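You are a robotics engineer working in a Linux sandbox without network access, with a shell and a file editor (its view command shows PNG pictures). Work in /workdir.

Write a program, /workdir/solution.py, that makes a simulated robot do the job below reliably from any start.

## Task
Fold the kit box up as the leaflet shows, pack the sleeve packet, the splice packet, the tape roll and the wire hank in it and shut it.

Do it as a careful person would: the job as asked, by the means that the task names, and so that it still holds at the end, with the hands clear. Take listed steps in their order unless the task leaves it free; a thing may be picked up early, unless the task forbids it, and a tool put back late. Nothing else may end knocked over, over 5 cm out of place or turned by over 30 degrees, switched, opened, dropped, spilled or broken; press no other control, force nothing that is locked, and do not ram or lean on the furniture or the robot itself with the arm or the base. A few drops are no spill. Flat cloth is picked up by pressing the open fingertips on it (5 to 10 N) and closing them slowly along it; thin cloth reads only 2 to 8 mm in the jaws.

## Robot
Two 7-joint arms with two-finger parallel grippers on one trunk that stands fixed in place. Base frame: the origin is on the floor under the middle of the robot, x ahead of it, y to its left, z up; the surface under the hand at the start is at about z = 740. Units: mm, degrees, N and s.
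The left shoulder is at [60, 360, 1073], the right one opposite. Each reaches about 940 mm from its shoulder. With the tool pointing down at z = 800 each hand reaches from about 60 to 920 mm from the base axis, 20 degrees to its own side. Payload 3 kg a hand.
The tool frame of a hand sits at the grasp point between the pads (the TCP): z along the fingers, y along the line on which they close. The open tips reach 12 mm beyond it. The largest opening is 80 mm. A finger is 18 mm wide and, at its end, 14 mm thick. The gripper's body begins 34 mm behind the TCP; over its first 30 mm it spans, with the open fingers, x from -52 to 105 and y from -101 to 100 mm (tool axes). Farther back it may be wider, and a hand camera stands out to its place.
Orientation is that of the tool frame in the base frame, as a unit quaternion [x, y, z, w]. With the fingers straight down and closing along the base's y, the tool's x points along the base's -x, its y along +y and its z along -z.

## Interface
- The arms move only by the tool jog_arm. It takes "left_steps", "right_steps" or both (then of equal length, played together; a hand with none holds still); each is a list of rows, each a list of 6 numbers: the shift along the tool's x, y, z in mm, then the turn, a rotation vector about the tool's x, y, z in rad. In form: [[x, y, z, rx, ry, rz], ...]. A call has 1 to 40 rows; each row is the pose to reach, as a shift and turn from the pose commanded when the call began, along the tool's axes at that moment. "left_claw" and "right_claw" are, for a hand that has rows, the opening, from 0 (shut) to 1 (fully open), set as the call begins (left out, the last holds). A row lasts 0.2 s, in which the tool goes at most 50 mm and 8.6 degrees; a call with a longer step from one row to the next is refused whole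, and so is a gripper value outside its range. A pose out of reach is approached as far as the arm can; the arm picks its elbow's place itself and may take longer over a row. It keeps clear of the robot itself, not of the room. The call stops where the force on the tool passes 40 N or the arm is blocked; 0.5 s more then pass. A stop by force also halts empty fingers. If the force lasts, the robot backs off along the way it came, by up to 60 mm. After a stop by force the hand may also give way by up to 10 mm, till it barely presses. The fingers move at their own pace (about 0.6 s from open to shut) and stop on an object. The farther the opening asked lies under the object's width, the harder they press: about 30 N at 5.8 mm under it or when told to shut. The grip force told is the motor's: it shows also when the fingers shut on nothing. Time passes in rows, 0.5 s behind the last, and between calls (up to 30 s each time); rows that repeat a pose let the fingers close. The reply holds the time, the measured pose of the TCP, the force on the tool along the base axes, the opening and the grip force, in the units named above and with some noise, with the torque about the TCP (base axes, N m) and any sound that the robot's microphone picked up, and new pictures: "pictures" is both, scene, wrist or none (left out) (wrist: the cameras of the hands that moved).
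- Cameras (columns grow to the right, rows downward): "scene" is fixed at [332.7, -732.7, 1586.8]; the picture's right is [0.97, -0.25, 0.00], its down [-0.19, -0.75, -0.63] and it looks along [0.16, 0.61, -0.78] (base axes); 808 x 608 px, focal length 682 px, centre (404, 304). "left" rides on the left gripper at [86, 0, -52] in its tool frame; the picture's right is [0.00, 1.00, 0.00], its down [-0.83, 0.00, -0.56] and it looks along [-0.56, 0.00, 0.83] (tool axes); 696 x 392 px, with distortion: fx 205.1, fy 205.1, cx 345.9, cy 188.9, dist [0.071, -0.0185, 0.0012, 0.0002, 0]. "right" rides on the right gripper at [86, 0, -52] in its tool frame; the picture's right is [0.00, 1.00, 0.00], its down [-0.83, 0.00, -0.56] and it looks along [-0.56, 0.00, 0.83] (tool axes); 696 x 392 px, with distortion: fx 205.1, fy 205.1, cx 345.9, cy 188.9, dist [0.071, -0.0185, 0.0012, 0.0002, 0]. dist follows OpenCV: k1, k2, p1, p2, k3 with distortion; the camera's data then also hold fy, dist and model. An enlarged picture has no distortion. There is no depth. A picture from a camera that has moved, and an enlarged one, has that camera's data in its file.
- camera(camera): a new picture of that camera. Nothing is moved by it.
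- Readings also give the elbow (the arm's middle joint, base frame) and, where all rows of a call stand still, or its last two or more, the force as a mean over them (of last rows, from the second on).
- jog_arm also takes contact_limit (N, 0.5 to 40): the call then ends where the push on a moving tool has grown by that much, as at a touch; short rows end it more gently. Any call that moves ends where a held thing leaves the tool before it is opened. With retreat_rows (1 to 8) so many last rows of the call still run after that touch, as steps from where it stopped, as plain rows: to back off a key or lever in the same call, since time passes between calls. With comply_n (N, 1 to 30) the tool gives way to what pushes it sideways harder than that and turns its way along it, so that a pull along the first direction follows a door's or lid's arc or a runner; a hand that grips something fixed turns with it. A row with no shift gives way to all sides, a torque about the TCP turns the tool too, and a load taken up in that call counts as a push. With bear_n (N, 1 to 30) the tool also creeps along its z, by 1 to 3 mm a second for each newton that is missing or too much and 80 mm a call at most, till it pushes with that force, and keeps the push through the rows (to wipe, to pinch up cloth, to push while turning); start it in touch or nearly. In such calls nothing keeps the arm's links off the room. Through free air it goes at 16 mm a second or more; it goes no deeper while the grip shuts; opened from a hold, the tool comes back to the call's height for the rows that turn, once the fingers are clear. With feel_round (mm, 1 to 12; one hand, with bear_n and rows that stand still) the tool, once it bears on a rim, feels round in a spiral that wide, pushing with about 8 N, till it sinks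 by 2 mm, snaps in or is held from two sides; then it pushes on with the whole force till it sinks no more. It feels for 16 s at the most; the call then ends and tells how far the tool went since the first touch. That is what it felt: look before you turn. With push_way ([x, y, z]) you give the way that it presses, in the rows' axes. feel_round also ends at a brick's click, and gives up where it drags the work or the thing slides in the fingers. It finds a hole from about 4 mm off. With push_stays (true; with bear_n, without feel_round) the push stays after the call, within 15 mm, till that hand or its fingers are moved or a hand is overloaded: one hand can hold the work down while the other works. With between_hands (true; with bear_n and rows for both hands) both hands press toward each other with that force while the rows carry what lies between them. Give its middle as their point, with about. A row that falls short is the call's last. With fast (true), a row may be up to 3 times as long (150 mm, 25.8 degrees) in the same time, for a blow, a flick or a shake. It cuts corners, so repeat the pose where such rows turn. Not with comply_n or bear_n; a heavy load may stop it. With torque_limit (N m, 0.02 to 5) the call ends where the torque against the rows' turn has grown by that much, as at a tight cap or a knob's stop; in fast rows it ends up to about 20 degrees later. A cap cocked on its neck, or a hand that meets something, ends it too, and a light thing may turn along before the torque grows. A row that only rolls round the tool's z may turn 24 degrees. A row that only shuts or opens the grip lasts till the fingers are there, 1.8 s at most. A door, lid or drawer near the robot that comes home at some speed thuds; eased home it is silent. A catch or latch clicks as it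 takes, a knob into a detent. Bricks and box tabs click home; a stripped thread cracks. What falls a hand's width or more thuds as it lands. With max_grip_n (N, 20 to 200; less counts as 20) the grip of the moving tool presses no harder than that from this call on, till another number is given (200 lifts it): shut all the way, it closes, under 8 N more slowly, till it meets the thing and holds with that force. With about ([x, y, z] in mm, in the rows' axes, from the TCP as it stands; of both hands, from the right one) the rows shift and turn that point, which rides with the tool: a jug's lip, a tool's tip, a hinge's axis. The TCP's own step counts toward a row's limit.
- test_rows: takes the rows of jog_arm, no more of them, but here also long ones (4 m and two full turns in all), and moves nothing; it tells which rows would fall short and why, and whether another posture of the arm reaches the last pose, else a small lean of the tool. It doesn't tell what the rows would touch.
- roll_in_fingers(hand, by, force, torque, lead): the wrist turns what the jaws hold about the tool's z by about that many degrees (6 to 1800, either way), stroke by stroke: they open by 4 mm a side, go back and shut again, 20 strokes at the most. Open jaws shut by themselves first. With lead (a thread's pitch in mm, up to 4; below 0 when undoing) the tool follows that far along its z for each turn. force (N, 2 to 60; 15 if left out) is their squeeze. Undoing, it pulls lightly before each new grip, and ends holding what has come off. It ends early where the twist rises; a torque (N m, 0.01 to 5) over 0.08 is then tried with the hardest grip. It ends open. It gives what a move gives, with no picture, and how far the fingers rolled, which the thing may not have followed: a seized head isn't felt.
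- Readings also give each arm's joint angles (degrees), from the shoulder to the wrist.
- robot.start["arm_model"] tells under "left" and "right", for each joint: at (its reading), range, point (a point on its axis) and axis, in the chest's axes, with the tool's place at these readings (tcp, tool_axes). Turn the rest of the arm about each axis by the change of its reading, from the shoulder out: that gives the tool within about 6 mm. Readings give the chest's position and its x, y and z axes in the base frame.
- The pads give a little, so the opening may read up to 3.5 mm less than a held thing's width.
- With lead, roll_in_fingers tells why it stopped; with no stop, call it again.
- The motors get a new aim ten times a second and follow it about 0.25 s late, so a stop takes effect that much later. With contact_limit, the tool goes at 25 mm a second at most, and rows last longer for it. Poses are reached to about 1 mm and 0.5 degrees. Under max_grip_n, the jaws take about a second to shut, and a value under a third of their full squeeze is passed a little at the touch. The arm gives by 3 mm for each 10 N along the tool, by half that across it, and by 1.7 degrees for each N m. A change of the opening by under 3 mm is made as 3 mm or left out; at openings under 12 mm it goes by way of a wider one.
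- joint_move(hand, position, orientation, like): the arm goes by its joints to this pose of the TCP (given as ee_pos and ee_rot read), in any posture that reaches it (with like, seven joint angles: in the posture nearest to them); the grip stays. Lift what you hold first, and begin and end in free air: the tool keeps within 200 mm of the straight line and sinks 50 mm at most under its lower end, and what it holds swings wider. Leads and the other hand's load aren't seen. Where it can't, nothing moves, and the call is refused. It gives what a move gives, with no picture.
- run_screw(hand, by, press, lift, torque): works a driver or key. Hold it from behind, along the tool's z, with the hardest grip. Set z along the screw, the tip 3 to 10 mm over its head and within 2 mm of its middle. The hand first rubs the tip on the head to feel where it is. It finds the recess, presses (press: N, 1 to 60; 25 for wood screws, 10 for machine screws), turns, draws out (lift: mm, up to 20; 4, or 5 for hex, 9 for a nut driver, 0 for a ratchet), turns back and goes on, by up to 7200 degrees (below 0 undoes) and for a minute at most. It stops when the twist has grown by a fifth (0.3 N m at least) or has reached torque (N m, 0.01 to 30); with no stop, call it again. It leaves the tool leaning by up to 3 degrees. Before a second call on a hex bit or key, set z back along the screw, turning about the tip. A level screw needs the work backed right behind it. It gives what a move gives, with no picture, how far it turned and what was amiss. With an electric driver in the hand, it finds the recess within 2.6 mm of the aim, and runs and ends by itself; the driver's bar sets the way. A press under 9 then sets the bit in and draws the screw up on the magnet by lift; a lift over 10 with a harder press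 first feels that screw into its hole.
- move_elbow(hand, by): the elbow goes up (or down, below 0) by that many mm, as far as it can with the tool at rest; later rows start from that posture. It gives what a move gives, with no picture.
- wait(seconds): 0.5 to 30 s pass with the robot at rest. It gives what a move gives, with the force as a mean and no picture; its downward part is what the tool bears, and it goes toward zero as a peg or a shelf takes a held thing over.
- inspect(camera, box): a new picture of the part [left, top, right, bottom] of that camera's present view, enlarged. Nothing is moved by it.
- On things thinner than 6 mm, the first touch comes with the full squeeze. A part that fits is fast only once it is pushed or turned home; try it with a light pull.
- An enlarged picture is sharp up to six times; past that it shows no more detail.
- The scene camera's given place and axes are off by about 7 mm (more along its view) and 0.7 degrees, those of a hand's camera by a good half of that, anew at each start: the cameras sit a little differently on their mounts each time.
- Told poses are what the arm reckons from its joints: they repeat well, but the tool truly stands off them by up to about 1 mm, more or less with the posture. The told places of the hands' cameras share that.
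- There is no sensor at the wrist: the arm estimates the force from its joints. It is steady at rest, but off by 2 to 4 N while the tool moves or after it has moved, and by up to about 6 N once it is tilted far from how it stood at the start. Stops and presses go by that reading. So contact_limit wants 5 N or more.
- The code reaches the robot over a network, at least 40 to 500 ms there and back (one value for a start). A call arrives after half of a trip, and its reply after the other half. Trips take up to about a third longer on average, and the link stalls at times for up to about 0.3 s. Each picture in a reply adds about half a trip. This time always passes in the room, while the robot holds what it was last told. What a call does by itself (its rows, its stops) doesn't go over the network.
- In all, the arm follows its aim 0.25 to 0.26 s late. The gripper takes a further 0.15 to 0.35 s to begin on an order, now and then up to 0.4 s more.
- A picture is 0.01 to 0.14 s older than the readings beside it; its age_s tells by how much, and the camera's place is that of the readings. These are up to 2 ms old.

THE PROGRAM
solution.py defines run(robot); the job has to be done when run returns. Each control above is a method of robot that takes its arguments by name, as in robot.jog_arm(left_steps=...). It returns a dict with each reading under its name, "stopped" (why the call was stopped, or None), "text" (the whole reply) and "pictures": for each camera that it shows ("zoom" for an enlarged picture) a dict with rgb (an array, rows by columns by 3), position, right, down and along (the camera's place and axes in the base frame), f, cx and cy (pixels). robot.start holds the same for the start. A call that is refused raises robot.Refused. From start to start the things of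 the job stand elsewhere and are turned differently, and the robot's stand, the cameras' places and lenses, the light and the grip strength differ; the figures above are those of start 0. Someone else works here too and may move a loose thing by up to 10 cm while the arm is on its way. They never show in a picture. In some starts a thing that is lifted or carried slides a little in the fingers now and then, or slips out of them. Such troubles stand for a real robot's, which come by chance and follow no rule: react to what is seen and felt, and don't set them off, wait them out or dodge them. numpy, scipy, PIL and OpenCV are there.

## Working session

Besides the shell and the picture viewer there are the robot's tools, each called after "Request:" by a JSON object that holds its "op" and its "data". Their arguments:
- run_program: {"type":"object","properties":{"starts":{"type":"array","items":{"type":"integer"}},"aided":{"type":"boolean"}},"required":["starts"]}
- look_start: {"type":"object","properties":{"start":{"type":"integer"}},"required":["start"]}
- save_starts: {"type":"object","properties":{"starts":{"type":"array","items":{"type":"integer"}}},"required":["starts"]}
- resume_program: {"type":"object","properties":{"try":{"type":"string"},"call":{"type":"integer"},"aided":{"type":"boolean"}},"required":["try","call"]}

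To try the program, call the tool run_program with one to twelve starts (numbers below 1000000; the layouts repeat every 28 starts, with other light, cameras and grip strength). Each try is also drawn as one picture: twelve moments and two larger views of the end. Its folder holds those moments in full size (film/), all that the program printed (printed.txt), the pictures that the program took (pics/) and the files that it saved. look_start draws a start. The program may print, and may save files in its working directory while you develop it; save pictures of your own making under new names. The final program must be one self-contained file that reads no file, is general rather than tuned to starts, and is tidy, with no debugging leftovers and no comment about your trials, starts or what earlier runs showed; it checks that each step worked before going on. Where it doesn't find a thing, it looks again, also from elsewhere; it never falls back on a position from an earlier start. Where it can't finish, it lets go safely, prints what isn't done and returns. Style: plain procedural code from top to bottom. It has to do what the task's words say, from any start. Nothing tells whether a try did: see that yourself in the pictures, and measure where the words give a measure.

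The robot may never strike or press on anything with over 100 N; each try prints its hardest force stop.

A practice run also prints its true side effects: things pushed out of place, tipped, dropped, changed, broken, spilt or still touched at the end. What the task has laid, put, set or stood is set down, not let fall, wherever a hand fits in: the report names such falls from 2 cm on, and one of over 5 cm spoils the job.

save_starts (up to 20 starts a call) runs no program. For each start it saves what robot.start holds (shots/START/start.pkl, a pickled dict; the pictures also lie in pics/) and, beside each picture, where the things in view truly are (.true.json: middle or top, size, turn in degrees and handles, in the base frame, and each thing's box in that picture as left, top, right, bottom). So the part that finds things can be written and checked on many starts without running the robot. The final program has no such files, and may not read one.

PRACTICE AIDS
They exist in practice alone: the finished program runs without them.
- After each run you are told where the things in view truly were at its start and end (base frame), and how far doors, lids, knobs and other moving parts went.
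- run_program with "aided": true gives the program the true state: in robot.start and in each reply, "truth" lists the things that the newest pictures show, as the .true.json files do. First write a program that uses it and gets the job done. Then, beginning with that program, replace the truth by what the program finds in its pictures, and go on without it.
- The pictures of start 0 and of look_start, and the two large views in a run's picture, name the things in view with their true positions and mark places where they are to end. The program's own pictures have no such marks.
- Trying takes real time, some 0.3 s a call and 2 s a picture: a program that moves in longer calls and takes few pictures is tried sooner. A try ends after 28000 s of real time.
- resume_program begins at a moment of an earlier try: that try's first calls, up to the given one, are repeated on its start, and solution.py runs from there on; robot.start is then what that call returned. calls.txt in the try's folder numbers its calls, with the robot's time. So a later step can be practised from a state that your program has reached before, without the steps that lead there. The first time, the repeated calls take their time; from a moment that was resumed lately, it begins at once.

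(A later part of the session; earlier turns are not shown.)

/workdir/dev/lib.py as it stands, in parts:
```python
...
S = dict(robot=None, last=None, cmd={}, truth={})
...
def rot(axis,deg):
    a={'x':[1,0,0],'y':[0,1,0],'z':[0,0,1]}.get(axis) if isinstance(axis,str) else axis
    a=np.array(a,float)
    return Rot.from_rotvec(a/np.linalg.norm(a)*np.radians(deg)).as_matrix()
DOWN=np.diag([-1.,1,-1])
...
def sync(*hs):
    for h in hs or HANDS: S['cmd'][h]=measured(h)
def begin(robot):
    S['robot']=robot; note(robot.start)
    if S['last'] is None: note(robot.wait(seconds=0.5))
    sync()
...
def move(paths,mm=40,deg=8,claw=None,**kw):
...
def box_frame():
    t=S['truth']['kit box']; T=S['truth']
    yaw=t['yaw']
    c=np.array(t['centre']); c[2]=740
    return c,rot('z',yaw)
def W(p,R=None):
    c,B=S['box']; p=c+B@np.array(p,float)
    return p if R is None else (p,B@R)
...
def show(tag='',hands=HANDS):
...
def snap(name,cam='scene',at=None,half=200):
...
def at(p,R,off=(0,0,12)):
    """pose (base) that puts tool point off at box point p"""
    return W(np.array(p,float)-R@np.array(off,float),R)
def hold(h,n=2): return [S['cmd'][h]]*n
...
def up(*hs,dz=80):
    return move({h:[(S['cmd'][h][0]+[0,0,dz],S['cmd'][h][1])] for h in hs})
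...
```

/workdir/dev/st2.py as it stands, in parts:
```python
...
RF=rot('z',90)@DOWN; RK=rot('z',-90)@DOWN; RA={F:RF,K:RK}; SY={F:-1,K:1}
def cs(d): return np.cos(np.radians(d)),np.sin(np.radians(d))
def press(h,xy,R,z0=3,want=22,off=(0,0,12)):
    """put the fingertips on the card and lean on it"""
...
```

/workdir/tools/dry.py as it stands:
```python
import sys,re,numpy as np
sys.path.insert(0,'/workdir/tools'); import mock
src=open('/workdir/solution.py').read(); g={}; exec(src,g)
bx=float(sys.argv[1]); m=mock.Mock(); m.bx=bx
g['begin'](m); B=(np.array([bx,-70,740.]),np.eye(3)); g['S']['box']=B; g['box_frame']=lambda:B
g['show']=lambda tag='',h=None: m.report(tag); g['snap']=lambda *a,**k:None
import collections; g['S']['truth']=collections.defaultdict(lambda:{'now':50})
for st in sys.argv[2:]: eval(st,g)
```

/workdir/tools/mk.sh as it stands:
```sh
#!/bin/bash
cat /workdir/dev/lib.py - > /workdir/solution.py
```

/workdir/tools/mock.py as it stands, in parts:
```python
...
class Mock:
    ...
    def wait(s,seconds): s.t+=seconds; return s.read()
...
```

Request:
{"op": "run_program", "data": {"starts": [10], "aided": true}}

```text
start 10: the program ran to its end; ended at 276 s after 137 calls; force stops 0; side effects: none; picture: runs/030_start10/film.png
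truly, at the start (base frame, mm): kit box middle [556.0, -53.0, 741.0], turned 1.0 degrees; sleeve packet middle [791.0, -521.0, 750.0], turned -171.0 degrees; kit box inside top [556.0, -52.0, 743.0], turned 1.0 degrees; splice packet middle [490.0, -382.0, 750.0], turned -66.0 degrees; tape roll middle [764.0, 256.0, 749.0], turned 157.0 degrees; wire hank middle [847.0, 332.0, 750.0], turned -176.0 degrees; kit box inner wall middle [558.0, -236.0, 741.0], turned to -0.0 degrees (shut 90.0, open 0.0); kit box wall top middle [558.0, -206.0, 741.0], turned to -0.0 degrees (shut 90.0, open 0.0); kit box front wall middle [558.0, -176.0, 741.0], turned to -0.0 degrees (shut 90.0, open 0.0); kit box lid middle [553.0, 188.0, 741.0], turned to 0.0 degrees (shut 90.0, open 0.0); kit box right front ear middle [676.0, -174.0, 741.0], turned to -0.0 degrees (shut 90.0, open 0.0); kit box lid flap middle [552.0, 301.0, 741.0], turned to 0.0 degrees (shut 90.0, open 0.0); kit box right lid wing middle [661.0, 193.0, 741.0], turned to 0.0 degrees (shut 90.0, open 0.0); kit box left lid wing middle [445.0, 190.0, 741.0], turned to 0.0 degrees (shut 90.0, open 0.0); kit box back wall middle [555.0, 70.0, 741.0], turned to -0.0 degrees (shut 90.0, open 0.0); kit box left front ear middle [440.0, -177.0, 741.0], turned to -0.0 degrees (shut 90.0, open 0.0)
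truly, at the end (base frame, mm): kit box middle [565.0, -89.0, 742.0], turned 7.0 degrees; sleeve packet middle [791.0, -521.0, 750.0], turned -171.0 degrees; kit box inside top [565.0, -87.0, 743.0], turned 7.0 degrees; splice packet middle [490.0, -382.0, 750.0], turned -66.0 degrees; tape roll middle [764.0, 256.0, 749.0], turned 157.0 degrees; wire hank middle [847.0, 332.0, 750.0], turned -176.0 degrees; kit box right back ear middle [623.0, 29.0, 771.0], turned to 53.8 degrees (shut 90.0, open 0.0); kit box front wall middle [580.0, -211.0, 742.0], turned to 0.8 degrees (shut 90.0, open 0.0); kit box left front ear middle [506.0, -185.0, 775.0], turned to 99.3 degrees (shut 90.0, open 0.0); kit box wall top middle [584.0, -241.0, 742.0], turned to 0.1 degrees (shut 90.0, open 0.0); kit box right front ear middle [674.0, -199.0, 768.0], turned to 1.1 degrees (shut 90.0, open 0.0); kit box right side middle [660.0, -77.0, 768.0], turned to 82.3 degrees (shut 90.0, open 0.0); kit box inner wall middle [587.0, -270.0, 743.0], turned to 1.1 degrees (shut 90.0, open 0.0); kit box back wall middle [550.0, 33.0, 742.0], turned to 0.1 degrees (shut 90.0, open 0.0); kit box left side middle [468.0, -101.0, 767.0], turned to 75.1 degrees (shut 90.0, open 0.0); kit box right lid wing middle [643.0, 167.0, 742.0], turned to 1.3 degrees (shut 90.0, open 0.0)
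truly, parts that move: kit box inner wall turns from 90 (shut) to 0 (open) degrees: -0 at the start, -0.1 to 1.2 on the way, 1.1 at the end; kit box wall top turns from 90 (shut) to 0 (open) degrees: -0 at the start, -0.1 to 3.8 on the way, 0.1 at the end; kit box front wall turns from 90 (shut) to 0 (open) degrees: -0 at the start, -7.4 to 2.1 on the way, 0.8 at the end; kit box lid turns from 90 (shut) to 0 (open) degrees: 0 at the start, 0 to 7.6 on the way, 1 at the end; kit box right front ear turns from 90 (shut) to 0 (open) degrees: -0 at the start, -5.8 to 9 on the way, 1.1 at the end; kit box lid flap turns from 90 (shut) to 0 (open) degrees: 0 at the start, 0 to 0.3 on the way, 0.3 at the end; kit box right lid wing turns from 90 (shut) to 0 (open) degrees: 0 at the start, -0.1 to 2.4 on the way, 1.3 at the end; kit box left lid wing turns from 90 (shut) to 0 (open) degrees: 0 at the start, 0 to 1.2 on the way, 1.2 at the end
press 1 21 lost 6 7 6 7 7 7 8 0 1 2 2
off t=36 Ls=6 box[0, 0, 2] y1 t0
press 2 21 follow 4 5 7 3 7 4 10 6 8 7 push 8.9 d 7.7
off t=70 Ls=10 Rs=7 Rb=1 Rw=1 box[1, -3, 2] y2 t0
press 2 20 follow 3 7 12 6 9 9 8 9 10 push 13.8 d 10.4
rest t=98 Ls=46 Rs=7 Rb=1 box[7, 1, 1] y3 t0
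press 2 22 follow 5 12 8 10 10 10 10 push 7.3 d 4.1
rest t=127 Ls=46 Rs=45 Rb=1 box[-2, -1, 1] y2 t0
press 2 21 top t=143 Ls=46 Rs=137 Rf=-2 Rb=-2 Lw=1 Rw=1 box[0, 0, 1] y2 t0 |r [23.4, 54.9, 42.1] F[7.8, -2.4, 4.3] w80
rest after 10 t=157 Ls=46 Rs=82 Rf=-1 Rb=-1 Lw=1 Rw=1 box[0, 0, 2] y2 t0
top t=166 Ls=138 Rs=82 Lf=-3 Lb=-3 Rb=-1 Lw=1 Rw=1 box[2, 0, 1] y3 t0 |r [-21.6, 54.6, 40.0] F[-8.6, -3.4, 7.1] w80
rest after 10 t=180 Ls=83 Rs=82 Lf=-1 Lb=-1 Rb=-1 Lw=1 Rw=1 box[2, 0, 2] y3 t0
2c t=182 Ls=83 Rs=82 Lf=-1 Lb=-1 Rb=-1 Lw=1 Rw=1 box[2, 0, 2] y3 t0 |l [-3.2, 174.5, 74.9] F[-1.0, 0.6, -0.5] w80 |r [-91.7, 54.2, 90.2] F[0.7, -1.1, -2.2] w80
press 1 18 ear30 t=194 Ls=99 Lf=13 Lb=-1 Rb=-1 F=-0 Lw=1 Rw=1 box[1, 0, 2] y3 t0
ear90 t=196 Ls=96 Lf=56 Lb=-1 Rb=-1 F=-7 T=4 B=2 Lw=1 Rw=1 box[13, 10, 4] y5 t2
ear160 t=199 Ls=68 Lf=172 Lb=-1 Rb=-1 T=1 Lw=1 Rw=1 box[12, 9, 2] y5 t0
rest t=206 Ls=68 Lf=99 Lb=-1 Rb=-1 T=1 Lw=1 Rw=1 box[12, 8, 2] y5 t0
ear30 t=211 Rf=-1 Lb=-1 Rb=-1 F=1 T=1 I=1 B=-6 Lid=5 Lw=1 Rw=1 box[12, 8, 4] y5 t1
ear90 t=214 Rs=82 Lb=-1 Rb=-1 I=1 Lw=1 box[11, 9, 2] y5 t0
ear140 t=216 Rs=82 Lb=-1 Rb=-1 Lw=1 Rw=1 box[11, 9, 2] y5 t0
pinch t=221 Rs=98 Lb=-1 Rb=-1 Lw=1 Rw=1 box[10, 8, 2] y5 t0 |r [94.5, -58.7, 30.5] F[2.7, -2.6, -0.8] w13
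rest t=228 Rs=82 Lb=-1 Rb=-1 Lw=1 Rw=1 box[9, 9, 2] y5 t0
press 1 18 ear30 t=240 Ls=92 Rs=82 Lf=99 Lb=9 I=1 Lw=1 box[0, 0, 1] y5 t0
ear90 t=243 Ls=92 Rs=82 Lf=99 Lb=94 I=1 Lw=1 box[1, 0, 2] y5 t0
ear150 t=245 Ls=75 Rs=82 Lf=99 Lb=163 I=1 Lw=1 box[1, 0, 2] y5 t0
rest t=252 Ls=75 Rs=82 Lf=99 Lb=94 I=1 Lw=1 box[1, 0, 2] y5 t0
ear30 t=257 Rs=100 Lf=99 Rb=16 I=1 B=-1 Lid=1 Rw=1 box[1, 0, 2] y5 t0
ear90 t=260 Ls=75 Rs=104 Lf=99 Rb=37 F=2 T=1 I=1 B=-10 Rw=1 box[-8, -15, 5] y7 t2
ear140 t=262 Ls=75 Rs=92 Lf=99 Rf=7 Rb=87 F=1 I=1 B=-2 Rw=1 box[-15, -30, 3] y8 t1
pinch t=266 Ls=75 Rs=88 Lf=106 Rf=5 Rb=93 I=1 B=-1 Rw=1 box[-8, -42, 2] y6 t0 |l [95.1, 62.2, 29.7] F[-1.4, 10.7, 1.7] w22
rest t=273 Ls=75 Rs=90 Lf=112 Rf=1 Rb=54 F=2 I=1 B=-2 Rw=1 box[-10, -43, 5] y7 t2
3 t=274 Ls=75 Rs=82 Lf=99 Rf=1 Rb=54 F=1 I=1 Rw=1 box[-12, -41, 2] y7 t0 |l [95.1, 57.3, 80.3] F[1.2, 0.7, -0.3] w80 |r [-0.6, -135.5, 77.6] F[-0.2, -0.1, -0.7] w80
```

```bash
cd /workdir
grep -E " 18[0-3]\.[0-9] s" runs/030_start10/calls.txt; cat > dev/st3.py <<'E'
def ear(s,e,h,top,t):
    """s: side, e: -1 front / +1 back. The fingers straddle the ear and twist it round its crease"""
    def pose(a,lead,z=34):
        c,n=cs(a); turn=s*e
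        return at((s*(94-47*n),e*(93.2+47*c),z),rot('z',turn*(a+lead-90))@DOWN)
    move({h:[pose(0,24,80)]},claw={h:55}); move({h:[pose(0,24)]},mm=20)
    move({h:hold(h,3)},claw={h:12})
    move({h:[pose(a,30) for a in (0,15,30,45)]},deg=5); show('ear45',[])
    move({h:[pose(a,30) for a in (60,75,90,105,120,135,top)]},deg=7); show('top',[h]); wait(t)
    move({h:[pose(a,l) for a,l in ((135,28),(120,26),(105,22),(90,5))]})
    move({h:hold(h,2)+[pose(90,5,80)]},claw={h:30},mm=15); show('rest',[])
def stage3():
    Ro=rot('x',-14)@RK
    move({K:[at((0,175,70),Ro)]}); press(K,(0,175),Ro,want=18)
    ear(1,-1,F,148,6); ear(-1,-1,F,152,6); up(K,dz=80); sync(); S['box']=box_frame()
    Ro=rot('x',14)@RF
    move({F:[at((0,-175,80),Ro)]},claw={F:80}); press(F,(0,-175),Ro,want=18)
    ear(1,1,K,148,6); ear(-1,1,K,152,6); up(F,dz=80); sync(); show('3')
E
(cat dev/st2.py dev/st3.py; cat <<'E'
def run(robot):
    begin(robot); S['box']=box_frame()
    stage3(); snap('a',at=W((0,0,0)),half=250); snap('a','right'); snap('a','left')
E
) | tools/mk.sh; python tools/dry.py 560 'stage3()'
```

```text
91 181.3 s jog_arm
92 182.5 s jog_arm
93 183.4 s jog_arm
press 4 0 ear45: g80  low6 X142 | top: g80  low6 X119 | rest: g80  low6 X116 | ear45: g80  low6 X84 | top: g80  low6 X84 | rest: g80  low6 X84 | press 4 0 ear45: g80  low6 X142 | top: g80  low6 lim4l7 X119 | rest: g80  low6 lim10l7 X116 | ear45: g80  low6 X84 | top: g80  low6 X84 | rest: g80  low6 X84 | 3: g80  low46 X58 | 
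```

Request:
{"op": "resume_program", "data": {"try": "030_start10", "call": 92, "aided": true}}

```text
start 10: the program ran to its end; ended at 302 s after 46 calls; force stops 0; side effects: none; picture: runs/031_start10/film.png
truly, at the start (base frame, mm): kit box middle [556.0, -53.0, 741.0], turned 1.0 degrees; sleeve packet middle [791.0, -521.0, 750.0], turned -171.0 degrees; kit box inside top [556.0, -52.0, 743.0], turned 1.0 degrees; splice packet middle [490.0, -382.0, 750.0], turned -66.0 degrees; tape roll middle [764.0, 256.0, 749.0], turned 157.0 degrees; wire hank middle [847.0, 332.0, 750.0], turned -176.0 degrees; kit box inner wall middle [558.0, -236.0, 741.0], turned to -0.0 degrees (shut 90.0, open 0.0); kit box wall top middle [558.0, -206.0, 741.0], turned to -0.0 degrees (shut 90.0, open 0.0); kit box front wall middle [558.0, -176.0, 741.0], turned to -0.0 degrees (shut 90.0, open 0.0); kit box lid middle [553.0, 188.0, 741.0], turned to 0.0 degrees (shut 90.0, open 0.0); kit box right front ear middle [676.0, -174.0, 741.0], turned to -0.0 degrees (shut 90.0, open 0.0); kit box lid flap middle [552.0, 301.0, 741.0], turned to 0.0 degrees (shut 90.0, open 0.0); kit box right lid wing middle [661.0, 193.0, 741.0], turned to 0.0 degrees (shut 90.0, open 0.0); kit box left lid wing middle [445.0, 190.0, 741.0], turned to 0.0 degrees (shut 90.0, open 0.0); kit box back wall middle [555.0, 70.0, 741.0], turned to -0.0 degrees (shut 90.0, open 0.0); kit box left front ear middle [440.0, -177.0, 741.0], turned to -0.0 degrees (shut 90.0, open 0.0)
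truly, at the end (base frame, mm): kit box middle [557.0, -56.0, 742.0], turned 2.0 degrees; sleeve packet middle [791.0, -521.0, 750.0], turned -171.0 degrees; kit box inside top [557.0, -54.0, 743.0], turned 2.0 degrees; tape roll middle [764.0, 256.0, 749.0], turned 157.0 degrees; wire hank middle [847.0, 332.0, 750.0], turned -176.0 degrees; kit box left back ear middle [486.0, 36.0, 773.0], turned to 88.6 degrees (shut 90.0, open 0.0); kit box inner wall middle [562.0, -238.0, 741.0], turned to 0.0 degrees (shut 90.0, open 0.0); kit box wall top middle [561.0, -209.0, 742.0], turned to -0.0 degrees (shut 90.0, open 0.0); kit box back wall middle [553.0, 67.0, 741.0], turned to 0.0 degrees (shut 90.0, open 0.0); kit box front wall middle [561.0, -179.0, 742.0], turned to -0.0 degrees (shut 90.0, open 0.0); kit box right front ear middle [628.0, -149.0, 774.0], turned to 86.3 degrees (shut 90.0, open 0.0); kit box left side middle [460.0, -59.0, 768.0], turned to 78.8 degrees (shut 90.0, open 0.0); kit box left front ear middle [490.0, -163.0, 773.0], turned to 67.2 degrees (shut 90.0, open 0.0); kit box right back ear middle [622.0, 41.0, 774.0], turned to 87.1 degrees (shut 90.0, open 0.0); kit box lid middle [549.0, 185.0, 741.0], turned to 0.0 degrees (shut 90.0, open 0.0); kit box right side middle [654.0, -53.0, 768.0], turned to 78.0 degrees (shut 90.0, open 0.0)
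truly, parts that move: kit box inner wall turns from 90 (shut) to 0 (open) degrees: -0 at the start, -0.1 to 0.3 on the way, 0 at the end; kit box wall top turns from 90 (shut) to 0 (open) degrees: -0 at the start, -0.1 to 0.2 on the way, -0 at the end; kit box front wall turns from 90 (shut) to 0 (open) degrees: -0 at the start, -0.5 to 0.8 on the way, -0 at the end; kit box lid turns from 90 (shut) to 0 (open) degrees: 0 at the start, 0 to 0.1 on the way, 0 at the end; kit box right front ear turns from 90 (shut) to 0 (open) degrees: -0 at the start, -5.8 to 147.6 on the way, 86.3 at the end; kit box lid flap turns from 90 (shut) to 0 (open) degrees: 0 at the start, 0 to 0.3 on the way, 0.3 at the end; kit box right lid wing turns from 90 (shut) to 0 (open) degrees: 0 at the start, -0.1 to 2.4 on the way, 1.3 at the end; kit box left lid wing turns from 90 (shut) to 0 (open) degrees: 0 at the start, 0 to 1.2 on the way, 1.2 at the end
press 1 16 ear45 t=198 Rf=46 Lb=-1 Rb=-1 Lw=1 Rw=1 box[0, 0, 2] y3 t0
top t=202 Rs=87 Rf=148 Lb=-1 Rb=-1 Lw=1 Rw=1 box[0, -1, 2] y3 t0 |r [68.4, -54.1, 34.2] F[-3.7, -3.7, 1.9] w14
  STOP stopped in row 6 (right hand): the held thing left the tool; the commanded pose is now the measured 
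rest t=214 Rs=78 Rf=87 Lb=-1 Rb=-1 Lw=1 Rw=1 box[0, -1, 2] y3 t0
ear45 t=223 Lf=47 Lb=-1 Rb=-1 Lw=1 Rw=1 box[-2, -1, 2] y3 t0
  STOP stopped in row 8 (right hand): the held thing left the tool; the commanded pose is now the measured 
top t=225 Ls=88 Lf=106 Rf=86 Rb=-1 Rw=1 box[-3, -20, 2] y5 t0 |r [-48.5, -100.3, 34.5] F[1.0, -3.1, -1.2] w9
rest t=238 Ls=80 Lf=67 Rf=86 Lb=-1 Rb=-1 Rw=1 box[-4, 2, 2] y5 t0
press 1 16 ear45 t=256 Rs=86 Lf=67 Rf=86 Rb=46 Rw=1 box[1, 0, 2] y5 t0
top t=261 Ls=80 Rs=87 Lf=67 Rf=86 Lb=-1 Rb=148 F=-0 box[1, 0, 2] y5 t0 |l [69.5, 53.8, 34.2] F[-3.6, 2.6, 1.0] w13
  STOP stopped in row 5 (left hand): the held thing left the tool; the commanded pose is now the measured o
rest t=273 Rs=78 Lf=67 Rf=86 Lb=-0 Rb=87 box[1, 0, 2] y5 t0
ear45 t=282 Ls=88 Lf=67 Rf=86 Lb=47 Rb=87 Lw=1 box[-1, 1, 2] y5 t0
top t=287 Ls=86 Rs=78 Lf=67 Rf=86 Lb=150 Rb=87 box[-4, -2, 2] y2 t0 |l [-71.7, 51.9, 34.1] F[2.6, 1.9, 1.3] w13
  STOP stopped in row 6 (left hand): the held thing left the tool; the commanded pose is now the measured o
rest t=298 Ls=79 Lf=67 Rf=86 Lb=89 Rb=87 box[-3, -2, 2] y2 t0
3 t=300 Ls=79 Lf=67 Rf=86 Lb=89 Rb=87 box[-3, -2, 2] y2 t0 |l [-47.4, 93.1, 79.8] F[-0.5, -1.0, -0.4] w30 |r [0.6, -175.6, 85.4] F[-0.5, -2.9, -1.2] w80
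```

```bash
cd /workdir; ls; cat dev/lib.py
```

```text
dev
pics
runs
shots
solution.py
start0
tools
view
import numpy as np, pickle, cv2
from PIL import Image
from scipy.spatial.transform import Rotation as Rot
S = dict(robot=None, last=None, cmd={}, truth={})
HANDS=('left','right')
def rot(axis,deg):
    a={'x':[1,0,0],'y':[0,1,0],'z':[0,0,1]}.get(axis) if isinstance(axis,str) else axis
    a=np.array(a,float)
    return Rot.from_rotvec(a/np.linalg.norm(a)*np.radians(deg)).as_matrix()
DOWN=np.diag([-1.,1,-1])
def note(r):
    if 'left_ee_pos' in r: S['last']=r
    for t in r.get('truth') or []: S['truth'][t['name'].replace('kit box ','')]=dict(t,t=S['last']['time_s'])
    return r
def measured(h):
    r=S['last']; return np.array(r[h+'_ee_pos'],float),Rot.from_quat(r[h+'_ee_rot']).as_matrix()
def sync(*hs):
    for h in hs or HANDS: S['cmd'][h]=measured(h)
def begin(robot):
    S['robot']=robot; note(robot.start)
    if S['last'] is None: note(robot.wait(seconds=0.5))
    sync()
def between(a,b,t):
    rv=Rot.from_matrix(a[1].T@b[1]).as_rotvec()
    return a[0]+(b[0]-a[0])*t, a[1]@Rot.from_rotvec(rv*t).as_matrix()
def ang(a,b): return np.degrees(Rot.from_matrix(a.T@b).magnitude())
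def dense(paths,mm,deg):
    n=max(len(p) for p in paths.values()); out={h:[] for h in paths}; cur={h:S['cmd'][h] for h in paths}
    for i in range(n):
        nxt={h:paths[h][min(i,len(paths[h])-1)] for h in paths}
        k=max(1,*[int(np.ceil(max(np.linalg.norm(nxt[h][0]-cur[h][0])/mm,ang(cur[h][1],nxt[h][1])/deg)-1e-6)) for h in paths])
        for h in paths: out[h]+=[between(cur[h],nxt[h],(j+1)/k) for j in range(k)]
        cur=nxt
    return out
def rows_of(h,poses):
    p0,R0=S['cmd'][h]
    return [[float(x) for x in np.r_[R0.T@(p-p0),Rot.from_matrix(R0.T@R).as_rotvec()]] for p,R in poses]
def move(paths,mm=40,deg=8,claw=None,**kw):
    d=dense(paths,mm,deg); n=len(next(iter(d.values()))); pics=kw.pop('pictures',None)
    for i in range(0,n,40):
        a=dict(kw)
        for h in d:
            a[h+'_steps']=rows_of(h,d[h][i:i+40])
            if claw and h in claw: a[h+'_claw']=claw[h]/80.
        if pics and i+40>=n: a['pictures']=pics
        r=note(S['robot'].jog_arm(**a))
        for h in d: S['cmd'][h]=d[h][i:i+40][-1]
        for k in r:
            if 'out of reach' in k: print('  SHORT',k[:6],r[k])
        if r['stopped']:
            print('  STOP',r['stopped'][:100]); sync(*(HANDS if 'measured' in r['stopped'] else d)); break
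    return r
def box_frame():
    t=S['truth']['kit box']; T=S['truth']
    yaw=t['yaw']
    c=np.array(t['centre']); c[2]=740
    return c,rot('z',yaw)
def W(p,R=None):
    c,B=S['box']; p=c+B@np.array(p,float)
    return p if R is None else (p,B@R)
def inbox(p):
    c,B=S['box']; return B.T@(np.array(p)-c)
SHORT={'left side':'Ls','right side':'Rs','left front ear':'Lf','right front ear':'Rf','left back ear':'Lb','right back ear':'Rb','front wall':'F','wall top':'T','inner wall':'I','back wall':'B','lid':'Lid','left lid wing':'Lw','right lid wing':'Rw','lid flap':'Fl'}
def show(tag='',hands=HANDS):
    r=S['last']; T=S['truth']; o='%s t=%.0f '%(tag,r['time_s'])
    o+=' '.join('%s=%.0f'%(v,T[k]['now']) for k,v in SHORT.items() if k in T and T[k]['t']==r['time_s'] and abs(T[k]['now'])>=0.5)
    if 'kit box' in T and 'box' in S: o+=' box%s y%.0f t%.0f'%(inbox(T['kit box']['centre']).round().astype(int).tolist(),T['kit box']['yaw'],T['kit box']['tilt'])
    for h in hands:
        if 'box' in S:
            p,R=measured(h)
            o+=' |%s %s F%s w%.0f'%(h[0],inbox(p+12*R[:,2]).round(1).tolist(),(S['box'][1].T@r[h+'_wrist_force']).round(1).tolist(),r[h+'_gripper_width'])
    for k in r:
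        if 'sound' in k or 'heard' in k: o+=' SOUND %s %s'%(k,r[k])
    print(o)
def snap(name,cam='scene',at=None,half=200):
    rb=S['robot']
    if at is None: r=note(rb.camera(camera=cam)); p=r['pictures'][cam]
    else:
        if 'scene' not in S: S['scene']=(rb.start.get('pictures') or {}).get('scene') or rb.camera(camera='scene')['pictures']['scene']
        c=S['scene']; d=np.array(at)-c['position']; z=d@c['along']; u=d@c['right']/z*c['f']+c['cx']; v=d@c['down']/z*c['f']+c['cy']; w=half/z*c['f']
        r=note(rb.inspect(camera='scene',box=[int(max(0,u-w)),int(max(0,v-.75*w)),int(min(808,u+w)),int(min(608,v+.75*w))])); p=r['pictures']['zoom']
    S['n']=S.get('n',0)+1
    Image.fromarray(p['rgb']).save('s%02d_%s.png'%(S['n'],name))
    return p
def at(p,R,off=(0,0,12)):
    """pose (base) that puts tool point off at box point p"""
    return W(np.array(p,float)-R@np.array(off,float),R)
def hold(h,n=2): return [S['cmd'][h]]*n
def tip(h,off=(0,0,12)):
    p,R=measured(h); return inbox(p+R@np.array(off,float))
def force(h): return S['box'][1].T@np.array(S['last'][h+'_wrist_force'])
def up(*hs,dz=80):
    return move({h:[(S['cmd'][h][0]+[0,0,dz],S['cmd'][h][1])] for h in hs})
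def wait(t):
    while t>0: note(S['robot'].wait(seconds=min(30,max(.5,t)))); t-=30
```

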